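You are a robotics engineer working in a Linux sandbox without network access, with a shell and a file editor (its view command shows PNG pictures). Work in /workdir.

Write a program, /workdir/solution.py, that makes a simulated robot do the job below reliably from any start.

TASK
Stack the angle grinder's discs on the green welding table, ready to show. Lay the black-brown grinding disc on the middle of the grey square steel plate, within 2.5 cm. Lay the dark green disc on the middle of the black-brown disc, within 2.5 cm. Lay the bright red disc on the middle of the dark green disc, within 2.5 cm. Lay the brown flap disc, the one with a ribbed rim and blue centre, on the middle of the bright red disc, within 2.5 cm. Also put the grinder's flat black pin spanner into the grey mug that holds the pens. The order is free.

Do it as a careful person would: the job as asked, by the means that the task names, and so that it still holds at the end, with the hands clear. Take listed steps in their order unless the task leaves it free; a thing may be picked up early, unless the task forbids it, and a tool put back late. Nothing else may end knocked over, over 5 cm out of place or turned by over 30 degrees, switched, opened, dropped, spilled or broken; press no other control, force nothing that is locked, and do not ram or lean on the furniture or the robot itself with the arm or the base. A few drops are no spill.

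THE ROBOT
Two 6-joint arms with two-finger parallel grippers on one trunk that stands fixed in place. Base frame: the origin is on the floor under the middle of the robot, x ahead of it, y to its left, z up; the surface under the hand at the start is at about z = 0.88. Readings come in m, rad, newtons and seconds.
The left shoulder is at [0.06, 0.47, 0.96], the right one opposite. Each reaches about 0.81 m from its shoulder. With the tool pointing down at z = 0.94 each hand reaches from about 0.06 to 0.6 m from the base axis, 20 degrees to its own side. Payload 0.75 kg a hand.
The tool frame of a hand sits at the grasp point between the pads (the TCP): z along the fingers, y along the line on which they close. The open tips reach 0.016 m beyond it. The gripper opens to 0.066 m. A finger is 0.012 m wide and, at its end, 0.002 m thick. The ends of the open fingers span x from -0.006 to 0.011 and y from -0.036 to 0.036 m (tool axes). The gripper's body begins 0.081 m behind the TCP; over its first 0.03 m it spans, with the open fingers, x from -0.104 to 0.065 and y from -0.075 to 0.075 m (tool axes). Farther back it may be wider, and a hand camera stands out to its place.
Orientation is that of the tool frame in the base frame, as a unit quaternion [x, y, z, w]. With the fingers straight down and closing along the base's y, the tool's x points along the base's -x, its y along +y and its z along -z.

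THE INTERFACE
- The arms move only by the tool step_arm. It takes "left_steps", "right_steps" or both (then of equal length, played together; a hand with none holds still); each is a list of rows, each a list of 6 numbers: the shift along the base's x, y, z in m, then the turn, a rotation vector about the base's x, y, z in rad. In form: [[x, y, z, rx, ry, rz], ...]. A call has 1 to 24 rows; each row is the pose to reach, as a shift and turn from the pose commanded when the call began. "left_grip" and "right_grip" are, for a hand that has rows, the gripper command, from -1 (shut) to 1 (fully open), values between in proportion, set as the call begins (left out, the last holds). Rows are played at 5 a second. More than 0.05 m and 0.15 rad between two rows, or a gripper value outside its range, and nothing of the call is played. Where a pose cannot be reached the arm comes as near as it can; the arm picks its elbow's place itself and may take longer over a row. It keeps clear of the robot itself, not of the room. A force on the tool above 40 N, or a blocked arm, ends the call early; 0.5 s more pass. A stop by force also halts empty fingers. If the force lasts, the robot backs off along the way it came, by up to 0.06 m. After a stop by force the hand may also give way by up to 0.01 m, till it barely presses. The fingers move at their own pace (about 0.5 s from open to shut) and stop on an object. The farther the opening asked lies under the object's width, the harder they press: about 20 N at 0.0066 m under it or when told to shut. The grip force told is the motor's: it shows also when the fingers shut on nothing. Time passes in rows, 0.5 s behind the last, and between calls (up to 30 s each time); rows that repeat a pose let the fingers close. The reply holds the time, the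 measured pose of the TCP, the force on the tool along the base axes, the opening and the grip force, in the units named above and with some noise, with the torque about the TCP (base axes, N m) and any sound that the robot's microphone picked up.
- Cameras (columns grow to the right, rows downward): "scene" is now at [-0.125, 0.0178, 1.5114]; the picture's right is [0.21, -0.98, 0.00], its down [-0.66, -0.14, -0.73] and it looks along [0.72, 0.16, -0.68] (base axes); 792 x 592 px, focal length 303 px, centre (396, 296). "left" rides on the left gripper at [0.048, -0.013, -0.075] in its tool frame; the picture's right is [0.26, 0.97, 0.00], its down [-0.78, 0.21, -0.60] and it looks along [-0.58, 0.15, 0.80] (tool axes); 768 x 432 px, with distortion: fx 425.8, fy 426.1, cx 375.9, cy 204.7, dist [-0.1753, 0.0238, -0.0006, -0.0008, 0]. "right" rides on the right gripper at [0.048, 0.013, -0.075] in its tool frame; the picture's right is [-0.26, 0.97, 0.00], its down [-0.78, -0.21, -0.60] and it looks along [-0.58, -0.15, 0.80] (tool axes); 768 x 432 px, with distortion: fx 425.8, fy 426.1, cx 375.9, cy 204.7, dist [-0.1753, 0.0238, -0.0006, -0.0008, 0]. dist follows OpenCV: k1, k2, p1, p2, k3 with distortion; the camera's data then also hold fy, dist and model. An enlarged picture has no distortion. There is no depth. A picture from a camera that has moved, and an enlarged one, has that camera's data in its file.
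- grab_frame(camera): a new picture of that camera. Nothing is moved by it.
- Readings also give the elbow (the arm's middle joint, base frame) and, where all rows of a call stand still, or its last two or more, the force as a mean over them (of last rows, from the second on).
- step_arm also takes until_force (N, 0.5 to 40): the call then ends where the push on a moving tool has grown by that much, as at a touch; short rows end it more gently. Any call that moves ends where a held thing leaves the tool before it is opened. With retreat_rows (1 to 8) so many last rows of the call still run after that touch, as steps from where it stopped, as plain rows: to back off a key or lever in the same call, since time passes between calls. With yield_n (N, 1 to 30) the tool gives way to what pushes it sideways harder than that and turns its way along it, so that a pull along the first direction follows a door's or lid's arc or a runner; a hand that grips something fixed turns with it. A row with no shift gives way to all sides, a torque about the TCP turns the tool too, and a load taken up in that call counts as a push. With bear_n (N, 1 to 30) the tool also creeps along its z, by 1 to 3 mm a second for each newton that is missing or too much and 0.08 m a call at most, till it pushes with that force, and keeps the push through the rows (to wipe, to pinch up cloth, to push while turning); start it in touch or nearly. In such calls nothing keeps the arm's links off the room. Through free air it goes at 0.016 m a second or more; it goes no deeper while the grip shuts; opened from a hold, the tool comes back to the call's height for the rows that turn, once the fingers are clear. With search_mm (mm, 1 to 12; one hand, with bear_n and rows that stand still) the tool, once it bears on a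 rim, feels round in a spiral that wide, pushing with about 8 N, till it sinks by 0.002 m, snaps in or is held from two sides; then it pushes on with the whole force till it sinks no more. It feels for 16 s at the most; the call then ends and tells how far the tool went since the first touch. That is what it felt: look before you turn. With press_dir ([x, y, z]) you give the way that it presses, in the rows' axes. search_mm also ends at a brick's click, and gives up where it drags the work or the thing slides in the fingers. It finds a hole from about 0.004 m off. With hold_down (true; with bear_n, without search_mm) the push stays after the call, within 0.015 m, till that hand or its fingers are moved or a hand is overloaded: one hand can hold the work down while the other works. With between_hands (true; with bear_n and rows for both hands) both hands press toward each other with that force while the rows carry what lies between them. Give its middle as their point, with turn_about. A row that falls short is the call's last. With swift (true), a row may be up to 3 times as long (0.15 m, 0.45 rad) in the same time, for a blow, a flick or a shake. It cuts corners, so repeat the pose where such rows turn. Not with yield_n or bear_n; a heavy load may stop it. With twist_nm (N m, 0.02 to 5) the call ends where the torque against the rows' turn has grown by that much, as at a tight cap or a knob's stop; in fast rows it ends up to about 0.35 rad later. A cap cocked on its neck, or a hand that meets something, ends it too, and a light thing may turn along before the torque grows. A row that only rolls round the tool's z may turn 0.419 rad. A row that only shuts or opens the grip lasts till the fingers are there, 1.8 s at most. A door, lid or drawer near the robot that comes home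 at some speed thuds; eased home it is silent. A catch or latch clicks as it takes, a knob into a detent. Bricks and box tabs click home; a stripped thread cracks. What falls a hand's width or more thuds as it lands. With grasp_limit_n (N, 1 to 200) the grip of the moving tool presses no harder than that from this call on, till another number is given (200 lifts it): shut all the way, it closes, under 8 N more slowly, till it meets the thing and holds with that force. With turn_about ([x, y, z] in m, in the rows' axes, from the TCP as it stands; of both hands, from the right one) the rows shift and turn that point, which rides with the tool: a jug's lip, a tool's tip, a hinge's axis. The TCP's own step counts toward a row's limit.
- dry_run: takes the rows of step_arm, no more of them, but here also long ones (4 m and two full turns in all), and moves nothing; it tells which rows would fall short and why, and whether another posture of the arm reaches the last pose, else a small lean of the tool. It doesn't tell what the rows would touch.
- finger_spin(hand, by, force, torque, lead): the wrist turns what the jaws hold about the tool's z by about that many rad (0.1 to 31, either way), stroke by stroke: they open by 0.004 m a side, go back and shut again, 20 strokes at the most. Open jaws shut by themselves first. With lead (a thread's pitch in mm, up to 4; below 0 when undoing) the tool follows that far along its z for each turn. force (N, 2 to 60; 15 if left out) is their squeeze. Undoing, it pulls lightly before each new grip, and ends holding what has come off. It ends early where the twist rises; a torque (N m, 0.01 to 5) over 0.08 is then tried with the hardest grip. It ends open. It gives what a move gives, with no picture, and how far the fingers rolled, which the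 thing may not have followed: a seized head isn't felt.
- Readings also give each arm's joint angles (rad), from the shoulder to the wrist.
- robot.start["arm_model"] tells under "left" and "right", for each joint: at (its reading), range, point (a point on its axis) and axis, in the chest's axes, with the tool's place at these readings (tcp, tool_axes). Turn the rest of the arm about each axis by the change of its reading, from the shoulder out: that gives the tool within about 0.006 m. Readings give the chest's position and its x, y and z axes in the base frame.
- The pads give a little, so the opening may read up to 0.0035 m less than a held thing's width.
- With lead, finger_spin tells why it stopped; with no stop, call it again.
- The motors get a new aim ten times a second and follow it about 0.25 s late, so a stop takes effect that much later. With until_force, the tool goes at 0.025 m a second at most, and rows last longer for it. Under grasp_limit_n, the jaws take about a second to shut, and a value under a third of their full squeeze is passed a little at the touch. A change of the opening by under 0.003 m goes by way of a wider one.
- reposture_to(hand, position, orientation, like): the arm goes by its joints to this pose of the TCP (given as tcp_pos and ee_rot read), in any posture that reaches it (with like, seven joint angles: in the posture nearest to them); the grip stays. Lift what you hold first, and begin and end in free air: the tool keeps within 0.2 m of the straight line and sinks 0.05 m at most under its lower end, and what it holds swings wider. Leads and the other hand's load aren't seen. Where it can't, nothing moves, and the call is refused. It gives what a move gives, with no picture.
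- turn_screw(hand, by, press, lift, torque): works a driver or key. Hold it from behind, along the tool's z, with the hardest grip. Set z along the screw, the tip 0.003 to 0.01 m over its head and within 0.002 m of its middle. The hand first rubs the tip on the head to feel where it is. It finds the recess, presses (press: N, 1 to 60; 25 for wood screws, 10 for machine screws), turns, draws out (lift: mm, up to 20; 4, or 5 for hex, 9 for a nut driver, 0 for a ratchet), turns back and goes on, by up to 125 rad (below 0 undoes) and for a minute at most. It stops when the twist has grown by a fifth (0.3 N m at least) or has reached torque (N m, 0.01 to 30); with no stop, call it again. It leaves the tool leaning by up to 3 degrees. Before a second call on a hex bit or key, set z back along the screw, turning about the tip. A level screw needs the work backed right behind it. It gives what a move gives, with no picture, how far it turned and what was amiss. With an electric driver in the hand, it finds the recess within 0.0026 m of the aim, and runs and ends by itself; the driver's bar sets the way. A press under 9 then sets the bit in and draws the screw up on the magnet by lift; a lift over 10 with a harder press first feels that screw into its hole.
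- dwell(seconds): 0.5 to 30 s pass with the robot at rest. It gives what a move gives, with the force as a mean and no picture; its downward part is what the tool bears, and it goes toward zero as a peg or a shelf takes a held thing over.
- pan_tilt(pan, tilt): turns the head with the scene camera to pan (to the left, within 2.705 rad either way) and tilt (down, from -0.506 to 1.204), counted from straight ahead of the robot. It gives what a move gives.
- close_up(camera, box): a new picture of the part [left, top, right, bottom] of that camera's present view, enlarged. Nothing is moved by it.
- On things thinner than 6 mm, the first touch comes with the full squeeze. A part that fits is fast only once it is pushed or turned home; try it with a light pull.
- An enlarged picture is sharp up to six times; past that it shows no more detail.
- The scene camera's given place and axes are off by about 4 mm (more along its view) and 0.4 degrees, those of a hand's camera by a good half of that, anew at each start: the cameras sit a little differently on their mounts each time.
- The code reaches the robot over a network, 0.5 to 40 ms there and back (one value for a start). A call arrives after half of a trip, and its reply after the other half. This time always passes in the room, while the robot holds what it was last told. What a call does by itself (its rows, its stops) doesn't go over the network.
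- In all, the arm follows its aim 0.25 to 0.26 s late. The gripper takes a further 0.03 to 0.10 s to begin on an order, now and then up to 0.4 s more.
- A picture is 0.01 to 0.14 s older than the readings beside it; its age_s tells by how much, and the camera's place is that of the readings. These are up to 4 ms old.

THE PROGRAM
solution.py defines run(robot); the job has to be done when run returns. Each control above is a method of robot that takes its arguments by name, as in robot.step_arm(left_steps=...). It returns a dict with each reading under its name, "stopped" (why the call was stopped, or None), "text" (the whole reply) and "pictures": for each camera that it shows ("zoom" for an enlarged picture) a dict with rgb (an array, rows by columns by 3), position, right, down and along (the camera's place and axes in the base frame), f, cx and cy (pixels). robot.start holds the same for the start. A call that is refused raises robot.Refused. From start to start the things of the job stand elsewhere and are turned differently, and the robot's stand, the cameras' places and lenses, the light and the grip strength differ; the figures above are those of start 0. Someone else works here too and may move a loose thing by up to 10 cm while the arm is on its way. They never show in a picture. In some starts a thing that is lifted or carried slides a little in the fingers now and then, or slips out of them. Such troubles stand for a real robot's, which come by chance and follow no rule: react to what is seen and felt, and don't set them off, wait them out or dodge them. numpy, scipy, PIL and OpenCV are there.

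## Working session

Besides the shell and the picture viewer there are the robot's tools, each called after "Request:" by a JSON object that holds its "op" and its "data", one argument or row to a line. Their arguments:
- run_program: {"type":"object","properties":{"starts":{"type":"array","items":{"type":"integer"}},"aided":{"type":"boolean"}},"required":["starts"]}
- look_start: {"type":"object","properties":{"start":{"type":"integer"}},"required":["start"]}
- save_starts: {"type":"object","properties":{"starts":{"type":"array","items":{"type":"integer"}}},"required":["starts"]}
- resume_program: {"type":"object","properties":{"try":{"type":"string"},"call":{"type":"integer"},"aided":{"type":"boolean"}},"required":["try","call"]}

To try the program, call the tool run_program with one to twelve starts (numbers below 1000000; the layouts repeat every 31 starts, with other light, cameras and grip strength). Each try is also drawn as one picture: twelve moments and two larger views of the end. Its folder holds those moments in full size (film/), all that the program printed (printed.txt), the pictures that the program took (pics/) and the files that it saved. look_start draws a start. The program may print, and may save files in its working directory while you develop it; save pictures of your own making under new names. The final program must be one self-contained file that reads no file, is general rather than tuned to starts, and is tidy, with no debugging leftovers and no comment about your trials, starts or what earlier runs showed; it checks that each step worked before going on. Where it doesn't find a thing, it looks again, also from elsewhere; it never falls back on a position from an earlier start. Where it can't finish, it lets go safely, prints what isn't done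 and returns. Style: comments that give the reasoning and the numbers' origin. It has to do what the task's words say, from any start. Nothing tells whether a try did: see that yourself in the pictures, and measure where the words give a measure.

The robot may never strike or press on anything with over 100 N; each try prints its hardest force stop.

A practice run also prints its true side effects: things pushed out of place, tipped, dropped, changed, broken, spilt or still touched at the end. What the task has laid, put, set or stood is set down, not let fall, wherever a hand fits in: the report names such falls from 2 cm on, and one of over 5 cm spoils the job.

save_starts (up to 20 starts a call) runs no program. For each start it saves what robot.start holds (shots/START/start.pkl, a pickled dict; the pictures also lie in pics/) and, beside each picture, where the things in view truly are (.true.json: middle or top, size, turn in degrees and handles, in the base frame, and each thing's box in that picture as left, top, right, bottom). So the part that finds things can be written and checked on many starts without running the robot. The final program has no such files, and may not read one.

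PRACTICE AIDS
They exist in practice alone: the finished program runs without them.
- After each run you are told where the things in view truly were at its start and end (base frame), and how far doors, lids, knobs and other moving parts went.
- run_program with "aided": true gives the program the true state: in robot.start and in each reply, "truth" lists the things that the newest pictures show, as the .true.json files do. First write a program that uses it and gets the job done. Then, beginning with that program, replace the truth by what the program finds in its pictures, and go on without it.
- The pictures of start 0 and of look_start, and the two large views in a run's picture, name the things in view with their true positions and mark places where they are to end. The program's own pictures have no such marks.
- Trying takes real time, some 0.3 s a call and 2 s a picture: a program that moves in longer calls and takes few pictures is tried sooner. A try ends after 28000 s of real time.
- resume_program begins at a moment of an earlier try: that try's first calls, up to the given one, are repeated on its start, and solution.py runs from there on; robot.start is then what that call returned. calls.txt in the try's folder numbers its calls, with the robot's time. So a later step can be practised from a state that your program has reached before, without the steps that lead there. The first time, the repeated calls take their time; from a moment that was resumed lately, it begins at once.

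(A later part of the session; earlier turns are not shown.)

```bash
cd /workdir && ls && cat build.sh && wc -l src/*.py dev/*.py && cat dev/common.py && cat tools/sum.sh
```

```text
__pycache__
build.sh
dev
pics
runs
shots
solution.py
src
start0
tools
#!/bin/sh
cd /workdir; cat src/*.py dev/common.py $1 dev/log.py > solution.py; python3 -m py_compile solution.py
   156 src/10_base.py
   296 src/20_vision.py
   308 src/30_arm.py
   163 src/40_table.py
   726 src/50_job.py
     9 dev/common.py
    33 dev/exp_cal.py
    59 dev/exp_disc.py
    22 dev/exp_flap.py
    30 dev/exp_flap2.py
    20 dev/exp_flap3.py
    29 dev/exp_flap4.py
    20 dev/exp_flap5.py
     5 dev/exp_lean.py
    22 dev/exp_pinch.py
    44 dev/exp_span.py
    16 dev/exp_speed.py
    36 dev/exp_two.py
    40 dev/log.py
    14 dev/resume.py
  2048 total

def dbg(*a):
    print(f'[{REC.n}]',*a,file=open('dbg.txt','a'))
TN={PLATE:'square steel plate',BLACK:'worn grinding disc',GREEN:'green grinding disc',RED:'red grinding disc',FLAP:'flap disc',SPANNER:'pin spanner',MUG:'pen mug'}
def dbg_places(T):
    dbg('  places',*[t.name[:4]+('' if t in T.seen else '*' if t in T.covered else '?')+'(%d,%d,%d)'%tuple((T.places[t].p-UP*TABLE_Z)*1e3+.5) for t in THINGS if t in T.places])
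def dbg_sight(arm,t,v,p,known):
    dbg('  see',arm.side,t.name,v.q,*([] if p is None else [((p.p-known.p)*1e3).round(1),np.degrees(p.R[:2,2]).round(1)]))
TRIES=7
#!/bin/sh
for r in "$@"; do echo "== $r"; grep -E "STEP|TROUBLE|carry|flap [0-9i]|push|rim hid|still|in hand|touch" runs/$r/dbg.txt | cut -c1-${W:-125}; done
```

```bash
cd /workdir && cat src/50_job.py
```

```text
# ---------------------------------------------------------------- the job

CENTRED, ALLOWED = 0.015, 0.023     # a disc farther off than the first is laid again; the task allows 0.025
MIDDLE = np.array([0.3, 0.0, TABLE_Z])      # both hands reach here with ease
TRIES = 9                           # for each thing

# Leans of a pinching hand, and what it costs to pick with each. Leaning lengthens the reach, but
# from about 0.35 rad on too little of the 10 mm wide tips lies against a 5 mm disc, and it slips.
LEANS = {0.1: 0.0, 0.19: 0.0, 0.28: 0.5, 0.38: 9.0, 0.48: np.inf, 0.58: np.inf}

# The tool's poses in the thing's frame as it is picked and laid, and the width between the fingers.
Carry = namedtuple("Carry", "cost arm pick lay width")


def pinches(thing, side, lean):
    """Tool poses in a thing's frame that all hold it alike, the finger tips level with its underside.

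    A grinding disc is wider than the hand opens, so one finger goes into its bore and the other
    outside its rim. Its weight then hangs on the line between them and does not turn it.
    """
    if thing is SPANNER:
        yaws, middles = [np.pi * (side > 0)], [np.array([-0.005, 0, 0])]
    else:
        yaws = np.radians(np.arange(0, 360, 15))
        middles = heading(yaws + side * np.pi / 2) * (thing.radius + BORE) / 2
    return [leaning(TOE, middle - 0.005 * np.cos(lean) * heading(yaw) - UP * thing.height, yaw, lean)
            for yaw, middle in zip(yaws, middles)]


def cradle(centre, yaw, lean, gap=0.0):
    """The pose in which the open finger tips stand at the flap disc's rim, level with its underside."""
    back = np.sqrt(FLAP.radius ** 2 - (MAX_OPENING / 2) ** 2) + (TOE - HEEL)[0] * np.cos(lean) + 0.002 + gap
    return leaning(TOE, centre - UP * FLAP.height - back * heading(yaw), yaw, lean)


def pusher(place, way, axes, opening, floor):
    """The tool pose with these axes whose fingers stand on a floor and just touch the flap disc from behind."""
    points = np.vstack([np.linspace(a, b, 20) for corners in fingers(FINGER_OUTLINE, opening)
                        for a, b in zip(corners, corners[1:])]) @ axes.T
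    z = floor - points[:, 2].min()
    low = points[points[:, 2] + z < place(-FLAP.radius * way @ place.R)[2]]
    across = np.cross(UP, way)
    aside = np.mean(low @ across)
    back = np.max(low @ way + np.sqrt(np.maximum(FLAP.radius ** 2 - (low @ across - aside) ** 2, 0)))
    return Pose(np.r_[(place.p - back * way - aside * across)[:2], z], axes)


def hanging(foot, azimuth, tilt=0.0):
    """The spanner's pose foot down, its upper face to the hand, its head tilted that way too."""
    out = heading(azimuth)
    R = turn(np.cross(out, UP) * tilt) @ np.column_stack([-UP, np.cross(out, UP), -out])
    return Pose(foot - R @ FOOT, R)


class Job:
    def __init__(self, robot):
        self.robot = robot
        self.arms = [Arm(robot, "left"), Arm(robot, "right")]
        self.table = Table(robot)
        self.tries = Counter()
        self.spanner_in = False
        self.put_back = None        # while something is held: how to set it down safely

    # ------------------------------------------------------------ moving and looking

    def route(self, arm, begin, goal, load=()):
        """Poses that lead to the goal and keep clear of the mug, the one tall thing in reach."""
        posts = self.table.posts([MUG])
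        least = min(0.005, *(clearance(pose, arm.opening, posts, load) - 0.001 for pose in (begin, goal)))
        for detour in ([0, 0, 0], [-0.05, 0, 0], [-0.1, 0, 0], [-0.15, 0, 0], [-0.05, 0, 0.08], [-0.1, 0, 0.15]):
            way = [blend(begin, goal, share).shifted(detour) for share in (0.25, 0.75) if any(detour)] + [goal]
            try:
                path = [arm.plan(begin)[-1]]
                for pose in way:
                    path += arm.plan(pose, q=path[-1])
            except Trouble:
                continue
            if all(clearance(arm.true_tool(q, arm.errors), arm.opening, posts, load) >= least for q in path):
                return way
        raise Trouble("the %s hand has no clear way" % arm.side)

    def travel(self, arm, goal, **options):
        arm.move(*self.route(arm, arm.tool, goal), **options)

    def park(self):
        for arm in self.arms:
            if np.linalg.norm(arm.tool.p - arm.parked.p) > 0.03:
                if arm.tool.p[2] < TABLE_Z + 0.06:
                    arm.withdraw()
                self.travel(arm, arm.parked, pace=0.036, opening=MAX_OPENING)

    def viewpoint(self, arm, thing, twist=0.0):
        """The cost of the best pose that has a thing between the open fingers' tips in the picture, and that pose."""
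        point = self.table.places[thing].p
        shown_at = [-0.045 if thing is SPANNER else -0.025, 0, 0.088]   # the spanner must show from end to end
        ahead, posts, options = bearing(point - arm.shoulder), self.table.posts(), []
        for lean in (0.0, 0.2, 0.38, 0.55):     # a steep view measures best, a leaning hand reaches farther
            for turned in (0.0, 0.4, -0.4, 0.8, -0.8, 1.4, -1.4):
                pose = leaning(shown_at, point, ahead + turned, lean)
                options.append((arm.cost(pose, MAX_OPENING, posts) + 2 * lean + 2 * abs(turned - twist), pose))
        return cheapest(options)

    def sight(self, arm, thing, again=None):
        """Where the hand's camera finds a thing, for the first time or again near a pose.

        A first sight of a thing that lies as the scene camera saw it also calibrates the arm.
        """
        known, view = again or self.table.places[thing], arm.look()
        # Seen this close and flat, colours wash out, so the edges decide.
        pose, _ = locate(view, thing, known, tilt=0.02 if thing is SPANNER else 0.05, least=0.02)
        dbg_sight(arm, thing, view, pose, known)  # DEV
        if pose is None or apart(pose.p, known.p) > 0.03:
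            raise Trouble("the %s is not where it was" % thing.name)
        agrees = np.all(abs(np.r_[pose.p - known.p, tilt_of(pose) - tilt_of(known)]) < [0.01, 0.01, 0.004, 0.08, 0.08, 1])
        if not again and (agrees or len(arm.sightings) < 3):
            seen = view.pose.inverse() * pose
            arm.calibrate(seen, known, thing is SPANNER)
            pose = arm.true_camera(arm.q, arm.errors) * seen
        return level(pose) if is_level(pose) else pose

    def inspect(self, arm, thing, twist=0.0):
        self.travel(arm, self.viewpoint(arm, thing, twist)[1], opening=MAX_OPENING)
        return self.sight(arm, thing)

    def calibrate(self, arm):
        """Shows the hand the three nearest flat things, with the wrist turned a different way for each."""
        things = sorted(self.table.seen & set(STACK), key=lambda t: apart(self.table.places[t].p, arm.shoulder))
        things = [t for t in things if self.viewpoint(arm, t)[0] < 6]
        for thing, twist in list(zip(things * 3, (0.8, -0.4, 0.4)))[len(arm.sightings):]:
            self.inspect(arm, thing, -twist * np.sign(arm.shoulder[1]))

    def search(self, thing):
        """Looks for a thing that the survey missed: closer with the scene camera, then with each hand."""
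        spots = [np.array([x, y, TABLE_Z + thing.height]) for y in np.linspace(-0.45, 0.45, 6) for x in (0.3, 0.48)]
        if thing in self.table.places:
            spots.sort(key=lambda spot: apart(spot, self.table.places[thing].p))
        for by_hand in (False, True):
            for spot in spots:
                if by_hand:
                    arm = min(self.arms, key=lambda arm: apart(arm.shoulder, spot))
                    self.travel(arm, leaning([-0.09, 0, 0.23], spot, bearing(spot - arm.shoulder), 0.1))
                    view = arm.look()
                    self.park()
                else:
                    view = self.table.close_up(spot, np.array([0.2, 0.17]), 0.02)
                pose, mark = locate(view, thing, Pose(spot), (0.17, 0.12), 0.015, 0.1)
                dbg("  search", thing.name, by_hand, spot, view.q)  # DEV
                if self.table.plausible(thing, pose, mark):
                    self.table.places[thing] = pose
                    return
        self.tries[thing] += TRIES // 2
        raise Trouble("the %s is nowhere to be seen" % thing.name)

    def place_of(self, thing):
        if thing not in self.table.seen | self.table.covered:
            self.search(thing)
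        return self.table.places[thing]

    # ------------------------------------------------------------ carrying with one hand

    def plan_carry(self, thing, place, goal, arms):
        """The easiest way for one of these arms to take a thing from a place to a goal."""
        best = Carry(np.inf, None, None, None, None)
        # A little chance in the choice keeps a retry from repeating what has failed.
        chance = np.random.default_rng(self.tries[thing])
        spread = 0.7 * (self.tries[thing] > 2)
        width = 0.022 if thing is SPANNER else thing.radius - BORE

        def easiest(arm, end, poses):
            beside = self.table.beside(thing, end.p)
            costs = [arm.cost(end * pose, width + 0.016, beside) + spread * chance.random() for pose in poses]
            return min(costs), poses[np.argmin(costs)]

        for arm, side in product(arms, (-1, 1)):
            picks, lays = ({lean: easiest(arm, end, pinches(thing, side, lean)) for lean in LEANS}
                           for end in (place, goal))
            # If the hand leans more to lay, the thing lands edge first and turns flat between the fingers.
            for first, last in product(LEANS, LEANS):
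                cost = picks[first][0] + LEANS[first] + lays[last][0] + (6 + 30 * (last - first)) * (last - first)
                if 0 <= last - first < 0.35 and cost < best.cost:
                    best = Carry(cost, arm, picks[first][1], lays[last][1], width)
        return best

    def pick(self, arm, thing, pinch, width):
        """Pinches a thing and leaves the hand down; gives the thing's pose, and a list for the way back."""
        place = self.inspect(arm, thing)
        self.travel(arm, (place * pinch).shifted(UP * 0.045), opening=width + 0.016)
        arm.move((place * pinch).shifted(UP * 0.02), pace=0.01, within=0.002)
        closer = self.sight(arm, thing, place)
        if apart(closer.p, place.p) > 0.012:
            raise Trouble("the %s has moved" % thing.name)
        grasp = closer * pinch
        arm.move(grasp.shifted(UP * (thing.height + 0.004)), pace=0.005, within=0.0015)
        # Off the table nothing may be there to stop the fingers, so they don't feel for it.
        height = arm.lower(grasp, 0.004 if on_table(thing, closer.p) else 0.0)
        dbg("  touch", thing.name, "lean %.2f" % np.linalg.norm(split(grasp)[4:]), round(height * 1e3, 1))  # DEV
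        if height > max(thing.height - 0.001, 0.0045):
            raise Trouble("a finger came down on top of the " + thing.name)
        trail = [arm.tool]
        self.put_back = lambda: self.retrace(arm, trail)
        self.table.handled.append(thing)
        arm.grip(0)
        self.check_hold(arm, thing, width)
        return closer, trail

    def check_hold(self, arm, thing, width):
        dbg("  hold", thing.name, arm.opening, arm.force)  # DEV
        if abs(arm.opening - width) > 0.005:
            raise Trouble("the %s is not between the fingers" % thing.name)

    def release(self, arm, goal, beyond):
        """Sets a pinched thing down and lets it go."""
        arm.lower(goal, beyond)
        self.put_back = None
        arm.grip(arm.opening + 0.011)       # half the bore: the inner finger stays clear of its far side
        arm.withdraw()

    def retrace(self, arm, trail):
        """Takes a thing back the way it came, if it is still held."""
        arm.grip(0)
        if arm.opening < 0.01:
            return arm.withdraw()
        arm.move(*trail[:0:-1], trail[0].shifted(UP * 0.01), pace=0.02)
        self.release(arm, trail[0], 0.006)

    def carry(self, thing, goal, plan):
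        if plan.arm is None:
            raise Trouble("no hand can take the %s there" % thing.name)
        arm = plan.arm
        dbg(" carry", thing.name, arm.side, "cost %.1f" % plan.cost, goal.p, "leans %.2f %.2f" % (np.linalg.norm(split(plan.pick)[4:]), np.linalg.norm(split(plan.lay)[4:])), "reach %.3f" % np.linalg.norm((goal * plan.lay)(WRIST) - arm.shoulder))  # DEV
        place, trail = self.pick(arm, thing, plan.pick, plan.width)
        # Carried low, a thing that slips has not far to fall.
        clear = self.table.highest(thing, np.linspace(place.p, goal.p, 20)) + thing.height + 0.015
        lifted = arm.tool.shifted(UP * max(clear - place.p[2], 0.015))
        arm.move(lifted, pace=0.008, free=False)
        trail.append(lifted)
        self.check_hold(arm, thing, plan.width)
        dip = thing.radius * (np.linalg.norm(split(plan.lay)[4:]) - np.linalg.norm(split(plan.pick)[4:]))
        above = (goal * plan.lay).shifted(UP * (clear + dip - goal.p[2]))
        way = self.route(arm, lifted, above, [np.r_[plan.pick.inverse().p, thing.radius]])
        arm.move(*way, pace=0.025, within=0.003)
        trail += way
        self.check_hold(arm, thing, plan.width)
        self.release(arm, goal * plan.lay, goal.p[2] - TABLE_Z)

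    def move_disc(self, disc, goal):
        """Carries a grinding disc to its goal, or to where the other hand takes over, if that is easier."""
        place = self.table.places[disc]
        direct = self.plan_carry(disc, place, goal, self.arms)
        options = [(direct.cost, goal, direct)]
        giver, taker = sorted(self.arms, key=lambda arm: -apart(arm.shoulder, goal.p))
        spots = self.table.free_spots(disc, MIDDLE) if direct.cost > 4 else []
        for spot in spots[:12] + spots[12:72:5]:
            first = self.plan_carry(disc, place, Pose(spot), [giver])
            second = self.plan_carry(disc, Pose(spot), goal, [taker])
            options.append((first.cost + second.cost + 2, Pose(spot), first))
        self.carry(disc, *cheapest(options)[1:])

    # ------------------------------------------------------------ the flap disc, with both hands

    def cradles(self, stance, gap=0.0):
        """Both hands' poses for a stance: the disc's place, the left hand's yaw and each hand's lean."""
        return {arm: cradle(stance[:3], stance[3] + np.pi * i, stance[4 + i], gap) for i, arm in enumerate(self.arms)}

    def plan_stance(self, centre):
        """The cost of the easiest stance with the flap disc at a place, and that stance."""
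        posts, options = self.table.beside(FLAP, centre), []
        # The leans add up to 1.2 rad at least, which keeps the hands' brackets 4 cm apart.
        for leans in ((0.61, 0.61), (0.49, 0.73), (0.73, 0.49), (0.61, 0.73), (0.73, 0.61), (0.73, 0.73)):
            for yaw in np.radians(np.arange(-140, -39, 5)):
                stance = np.r_[centre, yaw, leans]
                cost = sum(max(arm.cost(pose, MAX_OPENING, posts), arm.cost(wide, MAX_OPENING, posts))
< truncated lines 275-443 >
... heading(ahead + turned + np.pi / 2)
            for near in np.arange(0.008, 0.028, 0.001):
                for aside in np.arange(-0.014, 0.0141, 0.001):
                    behind, beside = caps @ out + near, abs(caps @ across - aside)
                    shaft = np.hypot(behind - 0.0015, np.maximum(beside - 0.011, 0)).min()
                    # Head and fingers are wider, but by the pens' tops they lean away from them.
                    head = np.hypot(np.maximum(behind + 0.004, 0), np.maximum(beside - 0.026, 0)).min()
                    wall = MUG_INSIDE - np.hypot(near + 0.0015, abs(aside) + 0.011)
                    # To brush the wall does no harm, to brush a pen tips it.
                    options.append((min(shaft, head, wall + 0.002) - 0.003 * abs(turned),
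                                    ahead + turned, aside * across - near * out))
        dbg("  slot", np.degrees(ahead), max(options, key=lambda option: option[0]), len(caps))  # DEV
        return max(options, key=lambda option: option[0])[1:]

    def spanner_in_hand(self, arm, held):
        """The spanner's pose in the tool frame, measured against the table: its weight turns it between the fingers."""
        self.check_hold(arm, SPANNER, 0.04)
        view = arm.look()
        view.pose = arm.mount
        fits = [fit_edges(view, SPANNER.core[0], Pose(TOE, turn([0, sag, 0])) * held.shifted(-TOE),
                          [0.01, 0.004, 0.01, 0.04, 0.15, 0.04], [0.007, 0.004, 0.002, 0.001])
                for sag in (0, 0.12, -0.12, 0.25, 0.4, 0.6)]
        pose, share = max(fits, key=lambda fit: fit[1])
        dbg("  in hand", [round(f[1], 2) for f in fits], ((pose(FOOT) - held(FOOT)) * 1e3).round(1), np.degrees(turn_vector(pose.R @ held.R.T)).round(1))  # DEV
        if share < 0.7:
            raise Trouble("the spanner hangs askew")
        return pose

    def put_spanner(self):
        """Pinches the spanner's head with the hand leaning 45 degrees; half a roll then hangs it foot down."""
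        arm = min(self.arms, key=lambda arm: apart(arm.shoulder, self.place_of(MUG).p))
        view, mug = self.look_into_mug(arm)
        if self.spanner_in and SPANNER not in self.table.seen:
            return
        self.spanner_in = False
        azimuth, slot = self.choose_slot(arm, mug, pen_caps(view, mug))
        if SPANNER not in self.table.seen:
            self.park()
        pinch = leaning(TOE, np.array([-0.052, 0, -SPANNER.height]), 0, np.pi / 4)
        if self.head_cost(arm, self.place_of(SPANNER), pinch) > 5:
            return self.turn_spanner(arm, pinch)
        _, trail = self.pick(arm, SPANNER, pinch, 0.04)
        # The foot swings out sideways on the way, so first lift it above the stack.
        trail.append(arm.tool.shifted(UP * 0.05))
        held = pinch.inverse()

        def tool_for(foot, tilt=0.0):
            return hanging(foot, azimuth, tilt) * held.inverse()

        rolled = tool_for(mug.p - 0.16 * heading(azimuth))
        arm.move(trail[-1], pace=0.012, free=False)
        arm.move(rolled)
        trail.append(rolled)
        held = self.spanner_in_hand(arm, held)
        again = self.table.zoom_on(MUG, self.table.places[MUG], 0.001)
        if again is None or apart(self.table.scene.at_height(again, TABLE_Z + MUG.height).p,
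                                  self.table.places[MUG].p) > 0.006:
            raise Trouble("the mug has moved")
        # Over the pens, then just over the rim, the mug is measured past the spanner.
        arm.move(tool_for(mug.p - 0.09 * heading(azimuth) + UP * (PENS_ABOVE + 0.012)))
        trail.append(arm.tool)
        for height in (PENS_ABOVE + 0.012, 0.012):
            arm.move(tool_for(mug.p + slot + UP * height), pace=0.012, within=0.0015)
            trail.append(arm.tool)
            mug = self.rim_past_spanner(arm, held, mug)
        arm.move(tool_for(mug.p + slot + UP * 0.008), pace=0.004, within=0.0012)
        # The head tilts out as the foot goes down, so that it comes to lean on the rim and not on a pen.
        tilt = np.clip((MUG_INSIDE - 0.0055 + slot @ heading(azimuth)) / MUG_DEPTH, 0.07, 0.2)
        for depth, share in ((0.012, 0), (0.045, 0.6), (0.07, 1), (MUG_DEPTH, 1)):
            goal = tool_for(mug.p + slot - UP * depth, tilt * share)
            arm.move(goal, pace=0.007)
            dbg("  in", depth, ((arm.tool.p - goal.p) * 1e3).round(1), arm.force)  # DEV
            if depth < 0.07 and arm.tool.p[2] - goal.p[2] > 0.007:
                raise Trouble("the spanner caught on the mug")
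        self.put_back = None
        arm.grip(arm.opening + 0.012)
        arm.move(arm.tool.shifted(-0.05 * arm.tool.R[:, 2]), pace=0.01)
        self.look_into_mug(arm)

    def rim_past_spanner(self, arm, held, mug):
        """Checks that the spanner still hangs as measured; gives the mug's pose from the rim that shows past it."""
        self.check_hold(arm, SPANNER, 0.04)
        view = arm.look()
        spanner = arm.tool * held
        # Against the mug's dark inside only about half of the outline shows.
        share = fit_edges(view, SPANNER.core[0], spanner, [3e-4] * 3 + [0.003] * 3, [0.001])[1]
        dbg("  still", round(share, 2))  # DEV
        if share < 0.3:
            raise Trouble("the spanner has slid between the fingers")
        view.hide(spanner([[x, y * half, z] for x, half in ((-0.059, 0.021), (-0.04, 0.021), (0.06, 0.012))
                           for y in (-1, 1) for z in (0, -0.004)]))
        pose, share = fit_edges(view, np.vstack(MUG.core + MUG.edges), mug, [0.01, 0.01, 0.002, 1e-3, 1e-3, 1e-3],
                                [0.007, 0.004, 0.002, 0.001])
        dbg("  rim", round(share, 2), ((pose.p - mug.p) * 1e3).round(1))  # DEV
        if share < 0.3:
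            raise Trouble("the mug is not under the spanner")
        return pose

    def head_cost(self, arm, place, pinch):
        posts = self.table.posts(without=[SPANNER])
        return arm.cost(place * pinch, 0.056, posts[posts[:, 2] > place.p[2] - 0.001])

    def turn_spanner(self, arm, pinch):
        """Lays the spanner on a free spot with its head to the arm, holding it by the shaft."""
        self.park()
        place, options = self.table.places[SPANNER], [(np.inf, None, Carry(np.inf, None, None, None, None))]
        for spot in self.table.free_spots(SPANNER, MIDDLE + [0.05, 0.4 * arm.shoulder[1], 0])[:100:5]:
            goal = Pose(spot, turn(UP * bearing(spot - arm.shoulder)))
            plan = self.plan_carry(SPANNER, place, goal, self.arms)
            options.append((3 * self.head_cost(arm, goal, pinch) + plan.cost, goal, plan))
        self.carry(SPANNER, *cheapest(options)[1:])

    # ------------------------------------------------------------ the whole

    def next_step(self):
        """Looks at the table with the hands away and does one thing that is left; tells if there was one."""
        self.park()
        self.table.survey(THINGS)
        if SPANNER in self.table.seen:
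            self.spanner_in = False
        left = [thing for thing in (self.wrong_disc(), None if self.spanner_in else SPANNER)
                if thing and self.tries[thing] < TRIES]
        if not left:
            return False
        uncalibrated = [arm for arm in self.arms if len(arm.sightings) < 3 and self.tries[arm] < 3]
        for arm in uncalibrated:
            self.tries[arm] += 1
            self.calibrate(arm)
            self.park()
        if not uncalibrated:
            self.tries[left[0]] += 1
            dbg("STEP", left[0].name, self.tries[left[0]])  # DEV
            self.put_spanner() if left[0] is SPANNER else self.stack(left[0])
        return True

    def recover(self):
        """Sets down what is held, and opens the hands."""
        put_back, self.put_back = self.put_back, None
        if put_back:
            put_back()
        for arm in self.arms:
            if arm.opening < 0.052 and arm.tool.p[2] < TABLE_Z + 0.06:
                arm.grip(arm.opening + 0.011)

    def report(self):
        disc = self.wrong_disc()
        for missing in STACK[STACK.index(disc):] if disc else []:
            print("Not done: the %s is not in its place in the stack." % missing.name)
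        if not self.spanner_in:
            print("Not done: the pin spanner was not seen in the mug.")
        if self.spanner_in and not disc:
            print("Done: the four discs are stacked on the plate and the pin spanner stands in the mug.")


class Squeeze:
    """The flap disc held between both hands' open fingers.

    The arms are soft: for each millimetre that the hands aim into the rim, they press with about 1.5 N.
    """

    LIGHT, FIRM = 0.003, 0.006

    def __init__(self, job, offsets, stance):
        self.job, self.stance = job, stance
        self.offsets = offsets      # how each hand finds the disc off the stance's place
        self.bias = {arm: np.zeros(3) for arm in offsets}   # makes up for how the press bends the arm
        self.depth = 0.0            # how far into the rim the hands aim
        self.seat = 0.0             # how far into it they get

    def step(self, stance, rows):
        """Moves to a stance; gives how far each hand is off its place."""
        self.stance = stance
        move_together({arm: pose.shifted(self.offsets[arm] + self.bias[arm])
                       for arm, pose in self.job.cradles(stance, -self.depth).items()}, rows)
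        misses = {arm: arm.tool(HEEL) - pose(HEEL) - self.offsets[arm] for arm, pose in self.job.cradles(stance).items()}
        left, right = misses.values()
        self.seat = (left - right) @ heading(stance[3]) / 2
        dbg("   sq", stance[:4].round(3), "depth %.1f seat %.1f" % (self.depth * 1e3, self.seat * 1e3), *[(m * 1e3).round(1) for m in misses.values()], *["%.3f:%.0f" % (np.linalg.norm(a.tool(WRIST) - a.shoulder), np.linalg.norm(a.force)) for a in misses])  # DEV
        return misses

    def press(self, stance):
        """The firmest press with which, friction added, the force readings stay 4 N short of the 40 N stop."""
        friction = max(arm.friction(pose) for arm, pose in self.job.cradles(stance).items())
        return np.clip((33 - friction) / 1700, 0.004, self.FIRM)

    def steady(self, misses):
        """Shifts the aims so that the disc keeps level and on course."""
        common = np.mean(list(misses.values()), axis=0)
        for arm, miss in misses.items():
            self.bias[arm] = self.bias[arm] - 0.6 * np.r_[common[:2], miss[2]]

    def close_in(self, stance):
        """Seats all four fingers on the rim. They touch it 6 mm up its 11, so none may hover."""
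        self.depth = -0.001
        for _ in range(10):
            off = {arm: miss[2] for arm, miss in self.step(stance, 3).items() if abs(miss[2]) > 0.0013}
            if not off and self.depth > 0:
                if abs(self.seat) > 0.003:
                    raise Trouble("the flap disc is not between the hands")
                return
            self.depth = -0.001 if off else 0.0045
            for arm, height in off.items():
                self.bias[arm] = self.bias[arm] - UP * (0.8 * height + 0.0005)
        raise Trouble("the fingers do not get down beside the flap disc")

    def take(self, toward):
        """Lifts the disc a little.

        The fingers slide on some stretches of its uneven rim, about 5 degrees long. So the hold is
        tried with a light press first, and moved on round the rim if the disc stays behind.
        """
        first = self.stance
        for turned, press in ((0, self.LIGHT), (7, self.LIGHT), (-4, self.LIGHT), (3, 0.0045), (9, self.FIRM)):
            down = first + [0, 0, 0, np.copysign(1, toward) * np.radians(turned), 0, 0]
            up = down + [0, 0, 0.012, 0, 0, 0]
            if turned:
                self.depth = -0.007
                for stance in (self.stance, up, down):
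                    self.step(stance, 3)
            self.close_in(down)
            seated, bias = self.seat, dict(self.bias)
            self.depth = seated + min(press, self.press(up))
            self.step(down, 2)
            self.heights()
            for stage in np.linspace(down, up, 4)[1:]:
                self.steady(self.step(stage, 2))
            self.depth = seated + self.press(up)
            self.step(up, 2)
            if self.seat - seated < 0.0015:
                return
            self.bias = bias
        raise Trouble("the fingers slide off the flap disc")

    def heights(self):
        """How far up the rim each finger touches, as its hand's camera sees it."""
        heights = []
        for arm in self.bias:
            view = arm.look()
            guess = arm.tool * self.job.cradles(self.stance)[arm].inverse() * Pose(self.stance[:3])
            pose, share = fit_edges(view, np.vstack(FLAP.core + FLAP.edges), guess, [0.01] * 3 + [0.05, 0.05, 1e-3],
                                    [0.005, 0.003, 0.002, 0.001])
            heights += [round(share, 2), ((pose.inverse() * arm.tool)(np.vstack(fingers([HEEL], MAX_OPENING)))[:, 2] * 1e3 + 11).round(1)]
        dbg("   heels", *heights)  # DEV

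    def go(self, stance, stride):
        """Carries the disc in strides; after each it is checked for, and the press restored."""
        change = stance - self.stance
        count = int(max(np.linalg.norm(change[:3]) / stride, abs(change[3:]).max() / 0.12)) + 1
        for stage in np.linspace(self.stance, stance, count + 1)[1:]:
            seated = self.seat
            self.depth = seated + self.press(stage)
            self.steady(self.step(stage, 2 + int(stride / 0.012)))
            if self.seat - seated > 0.0025 or self.seat > 0.005:
                raise Trouble("the flap disc has slipped from the hands")
            self.heights()

    def set_down(self, at_most):
        """Lowers the disc till it bears, then eases the press and draws the hands away."""
        before = None
        for _ in range(int(at_most / 0.003) + 1):
            if self.depth - self.seat < 0.002:      # nothing is held
                break
            behind = np.array([miss[2] for miss in self.step(self.stance - [0, 0, 0.003, 0, 0, 0], 2).values()])
            if behind.max() > 0.009 or (before is not None and behind.min() > 0.003 and min(behind - before) > 0.0018):
                break
            before = behind
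        rest = {arm: arm.tool.shifted(UP * 0.001) for arm in self.bias}
        move_together(rest, 3)
        for back, up in ((0.012, 0.003), (0.03, 0.05)):
            move_together({arm: pose.shifted(UP * up - back * unit(pose.R[:, 2] * [1, 1, 0]))
                           for arm, pose in rest.items()}, 4)


def run(robot):
    job = Job(robot)
    for _ in range(6 * TRIES):
        try:
            job.recover()
            if not job.next_step():
                break
        except (Trouble, robot.Refused) as trouble:
            0 and print("Looking again:", trouble)
            dbg("TROUBLE", trouble)  # DEV
    job.report()
```

```bash
cd /workdir && sed -n 268,450p src/50_job.py
```

```text
        """The cost of the easiest stance with the flap disc at a place, and that stance."""
        posts, options = self.table.beside(FLAP, centre), []
        # The leans add up to 1.2 rad at least, which keeps the hands' brackets 4 cm apart.
        for leans in ((0.61, 0.61), (0.49, 0.73), (0.73, 0.49), (0.61, 0.73), (0.73, 0.61), (0.73, 0.73)):
            for yaw in np.radians(np.arange(-140, -39, 5)):
                stance = np.r_[centre, yaw, leans]
                cost = sum(max(arm.cost(pose, MAX_OPENING, posts), arm.cost(wide, MAX_OPENING, posts))
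                           for (arm, pose), wide in zip(self.cradles(stance).items(),
                                                        self.cradles(stance, 0.012).values()))
                # Where friction shows as more than 23 N, the hands cannot press firmly.
                cost += sum(max(arm.friction(pose) - 22, 0) ** 2 for arm, pose in self.cradles(stance).items()) / 5
                options.append((cost + 2 * (max(leans) - 0.61), stance))
        return cheapest(options)

    def reach_rim(self, arm, yaw, lean):
        """Sets the open fingers on the table just short of the flap disc; gives its place as this hand finds it."""
        place = self.table.places[FLAP]
        self.travel(arm, cradle(place.p + UP * 0.045, yaw, lean, 0.04), opening=MAX_OPENING)
        centre = self.sight(arm, FLAP).p
        if apart(centre, place.p) > 0.02:
            raise Trouble("the flap disc has moved")
        ready = cradle(centre, yaw, lean, 0.008)
        arm.move(ready.shifted(UP * 0.04), ready.shifted(UP * 0.012), pace=0.012, within=0.002)
        height = arm.lower(ready, 0.006) if on_table(FLAP, place.p) else 0.001
        dbg("  touch flap", arm.side, "lean %.2f" % lean, round(height * 1e3, 1))  # DEV
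        if height > 0.007:
            raise Trouble("a finger came down on something beside the flap disc")
        return centre + UP * height

    def carry_flap(self, goal):
        """Lifts the flap disc between both hands: no finger fits its hole, and no hand spans it."""
        (cost, first), (cost_there, last) = self.plan_stance(self.table.places[FLAP].p), self.plan_stance(goal.p)
        dbg(" flap", round(cost, 1), first, round(cost_there, 1), last)  # DEV
        if cost + cost_there == np.inf:
            raise Trouble("the two hands cannot both reach the flap disc")
        found = {arm: self.reach_rim(arm, first[3] + np.pi * i, first[4 + i]) for i, arm in enumerate(self.arms)}
        first[:3] = np.mean(list(found.values()), axis=0)
        hold = Squeeze(self, {arm: centre - first[:3] for arm, centre in found.items()}, first)
        self.put_back = lambda: hold.set_down(0.05)
        self.table.handled.append(FLAP)
        hold.take(last[3] - first[3])
        clear = self.table.highest(FLAP, np.linspace(first[:3], last[:3], 20)) + FLAP.height + 0.012
        hold.go(np.r_[first[:2], max(clear, hold.stance[2]), hold.stance[3:]], 0.012)
        hold.go(np.r_[last[:2], clear, last[3:]], 0.04)
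        hold.go(np.r_[last[:2], last[2] + 0.004, last[3:]], 0.005)
        self.put_back = None
        hold.set_down(goal.p[2] - TABLE_Z + 0.005)

    def plan_push(self, spot, floor):
        """The cost, arm, opening and first pose of the easiest push of the flap disc to a spot.

        Open fingers keep it on course, but both touch it only if the hand leans along the way.
        """
        place = self.table.places[FLAP]
        shift, posts = (spot - place.p) * [1, 1, 0], self.table.posts(without=[FLAP])
        posts, options = posts[posts[:, 2] > floor + 0.002], []
        for arm, lean in product(self.arms, (0.15, 0.35, 0.55)):
            for yaw, opening in ((bearing(shift), MAX_OPENING), (bearing(-shift), MAX_OPENING),
                                 (bearing(place.p - arm.shoulder), 0.0)):
                pose = pusher(place, unit(shift), leaning(TOE, place.p, yaw, lean).R, opening, floor)
                cost = max(arm.cost(pose.shifted(by), opening, posts) for by in (-0.01 * unit(shift), shift))
                options.append((cost + 40 * np.linalg.norm(shift) * (opening == 0), arm, opening, pose))
        return cheapest(options)

    def push_flap(self, spot, floor):
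        """Slides the flap disc to a spot, the finger tips at the height of the floor that it lies on."""
        cost, arm, opening, pose = self.plan_push(spot, floor)
        dbg(" push", arm.side, "cost %.1f" % cost, opening, spot, split(pose))  # DEV
        if cost == np.inf:
            raise Trouble("no hand gets behind the flap disc")
        place = self.table.places[FLAP]
        shift, found = (spot - place.p) * [1, 1, 0], self.inspect(arm, FLAP)
        pose = pose.shifted((found.p - place.p) * [1, 1, 0])
        ready = pose.shifted(-0.01 * unit(shift))
        self.travel(arm, ready.shifted(UP * 0.055), opening=opening, within=0.003)
        arm.move(ready.shifted(UP * 0.006), pace=0.01, within=0.002)
        if arm.lower(ready, -0.0015) > 0.004:
            raise Trouble("a finger came down on something beside the flap disc")
        arm.move(pose.shifted(shift), pace=0.008, free=False)
        arm.move(arm.tool.shifted(-0.012 * unit(shift)), pace=0.005, free=False)

    def better_spot(self, cost_here):
        """Where to push the flap disc so that both hands reach it more easily, or None."""
        centre, room = self.table.places[FLAP].p, self.table.room(FLAP)
        best = (cost_here - 1.0, None)
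        for spot in self.table.free_spots(FLAP, (centre + MIDDLE) / 2)[:120]:
            way = room(np.linspace(centre, spot, 20))
            # Where it starts close to something, it must not come closer.
            if apart(spot, centre) < 0.01 or np.any(way < np.minimum(np.maximum.accumulate(way) - 0.004, FLAP.radius)):
                continue
            cost = 0.3 * self.plan_push(spot, TABLE_Z)[0] + 4 * apart(spot, centre)
            if cost < best[0]:
                best = cheapest([best, (cost + self.plan_stance(spot)[0], spot)])
        return best[1]

    def move_flap(self, goal):
        """Takes the next step toward the flap disc lying at a goal. One that leans is first pushed down."""
        place = self.table.places[FLAP]
        if is_level(place) and not on_table(FLAP, place.p):
            if apart(place.p, goal.p) < FLAP.radius + 0.01:
                return self.push_flap(goal.p, goal.p[2] - FLAP.height)
            return self.carry_flap(goal)
        cost = self.plan_stance(place.p)[0] if is_level(place) else np.inf
        spot = self.better_spot(cost) if cost > 3 else None
        if spot is None:
            return self.carry_flap(goal)
        self.push_flap(spot, TABLE_Z)

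    # ------------------------------------------------------------ the stack

    def wrong_disc(self):
        """The lowest disc that does not lie on the middle of what belongs under it."""
        places, present = self.table.places, self.table.seen | self.table.covered
        for under, disc in zip(STACK, STACK[1:]):
            limit = CENTRED if self.tries[disc] < TRIES - 3 else ALLOWED
            if under not in self.table.covered or disc not in present or apart(places[disc].p, places[under].p) > limit:
                return disc
        return None

    def lying_on(self, thing):
        """The uppermost disc that lies on a thing, wholly or in part."""
        for other in self.table.handled[::-1]:
            if other is thing:
                break
            posts = self.table.posts([thing])
            gaps = np.linalg.norm(posts[:, :2] - self.table.places[other].p[:2], axis=1) - posts[:, 3]
            if other in STACK and gaps.min() < other.radius - 0.004:
                return self.lying_on(other) or other
        return None

    def set_aside(self, disc):
        spots = self.table.free_spots(disc, MIDDLE)
        if not spots:
            raise Trouble("there is no room to set the %s aside" % disc.name)
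        self.bring(disc, Pose(spots[0]))

    def bring(self, disc, goal):
        if disc is FLAP:
            self.move_flap(goal)
        else:
            self.move_disc(disc, goal)

    def stack(self, disc):
        """Takes the next step toward a disc lying on the middle of the one before it."""
        under = STACK[STACK.index(disc) - 1]
        goal = Pose(self.place_of(under).p + UP * disc.height)
        self.place_of(disc)
        in_the_way = self.lying_on(disc) or self.lying_on(under)
        if in_the_way not in (None, disc):
            self.set_aside(in_the_way)
        else:
            self.bring(disc, goal)

    # ------------------------------------------------------------ the spanner

    def look_into_mug(self, arm):
        """The view from above the mug and its pose; the hand is rolled over, its camera on top."""
        known = self.place_of(MUG)
        azimuth = bearing(known.p - arm.shoulder) + 0.2     # straight ahead the wrist cannot roll that far
        eye = known.p + UP * 0.19 - 0.015 * heading(azimuth)
        self.travel(arm, leaning(arm.mount.p, eye, azimuth + np.pi, -0.9), opening=MAX_OPENING)
        view = arm.look()
        mug, _ = locate(view, MUG, known, tilt=0.001, least=0.02)
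        dbg_sight(arm, MUG, view, mug, known)  # DEV
        if mug is None or apart(mug.p, known.p) > 0.025:
            raise Trouble("the mug is not where it was")
        self.spanner_in = rim_hidden(view, mug) > 0.008     # a third of the shaft's width
        dbg("  rim hidden", rim_hidden(view, mug))  # DEV
        return view, mug

    def choose_slot(self, arm, mug, caps):
        """The azimuth and the offset from the mug's middle that keep the spanner farthest from pens and wall."""
        ahead, options = bearing(mug.p - arm.shoulder), []
        caps = np.vstack([caps, [1, 1, 0]])
        for turned in np.radians([9, -9, 14, -14, 20, -20, 28, -28]):
            out, across = heading(ahead + turned), heading(ahead + turned + np.pi / 2)
            for near in np.arange(0.008, 0.028, 0.001):
                for aside in np.arange(-0.014, 0.0141, 0.001):
                    behind, beside = caps @ out + near, abs(caps @ across - aside)
                    shaft = np.hypot(behind - 0.0015, np.maximum(beside - 0.011, 0)).min()
                    # Head and fingers are wider, but by the pens' tops they lean away from them.
                    head = np.hypot(np.maximum(behind + 0.004, 0), np.maximum(beside - 0.026, 0)).min()
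                    wall = MUG_INSIDE - np.hypot(near + 0.0015, abs(aside) + 0.011)
```

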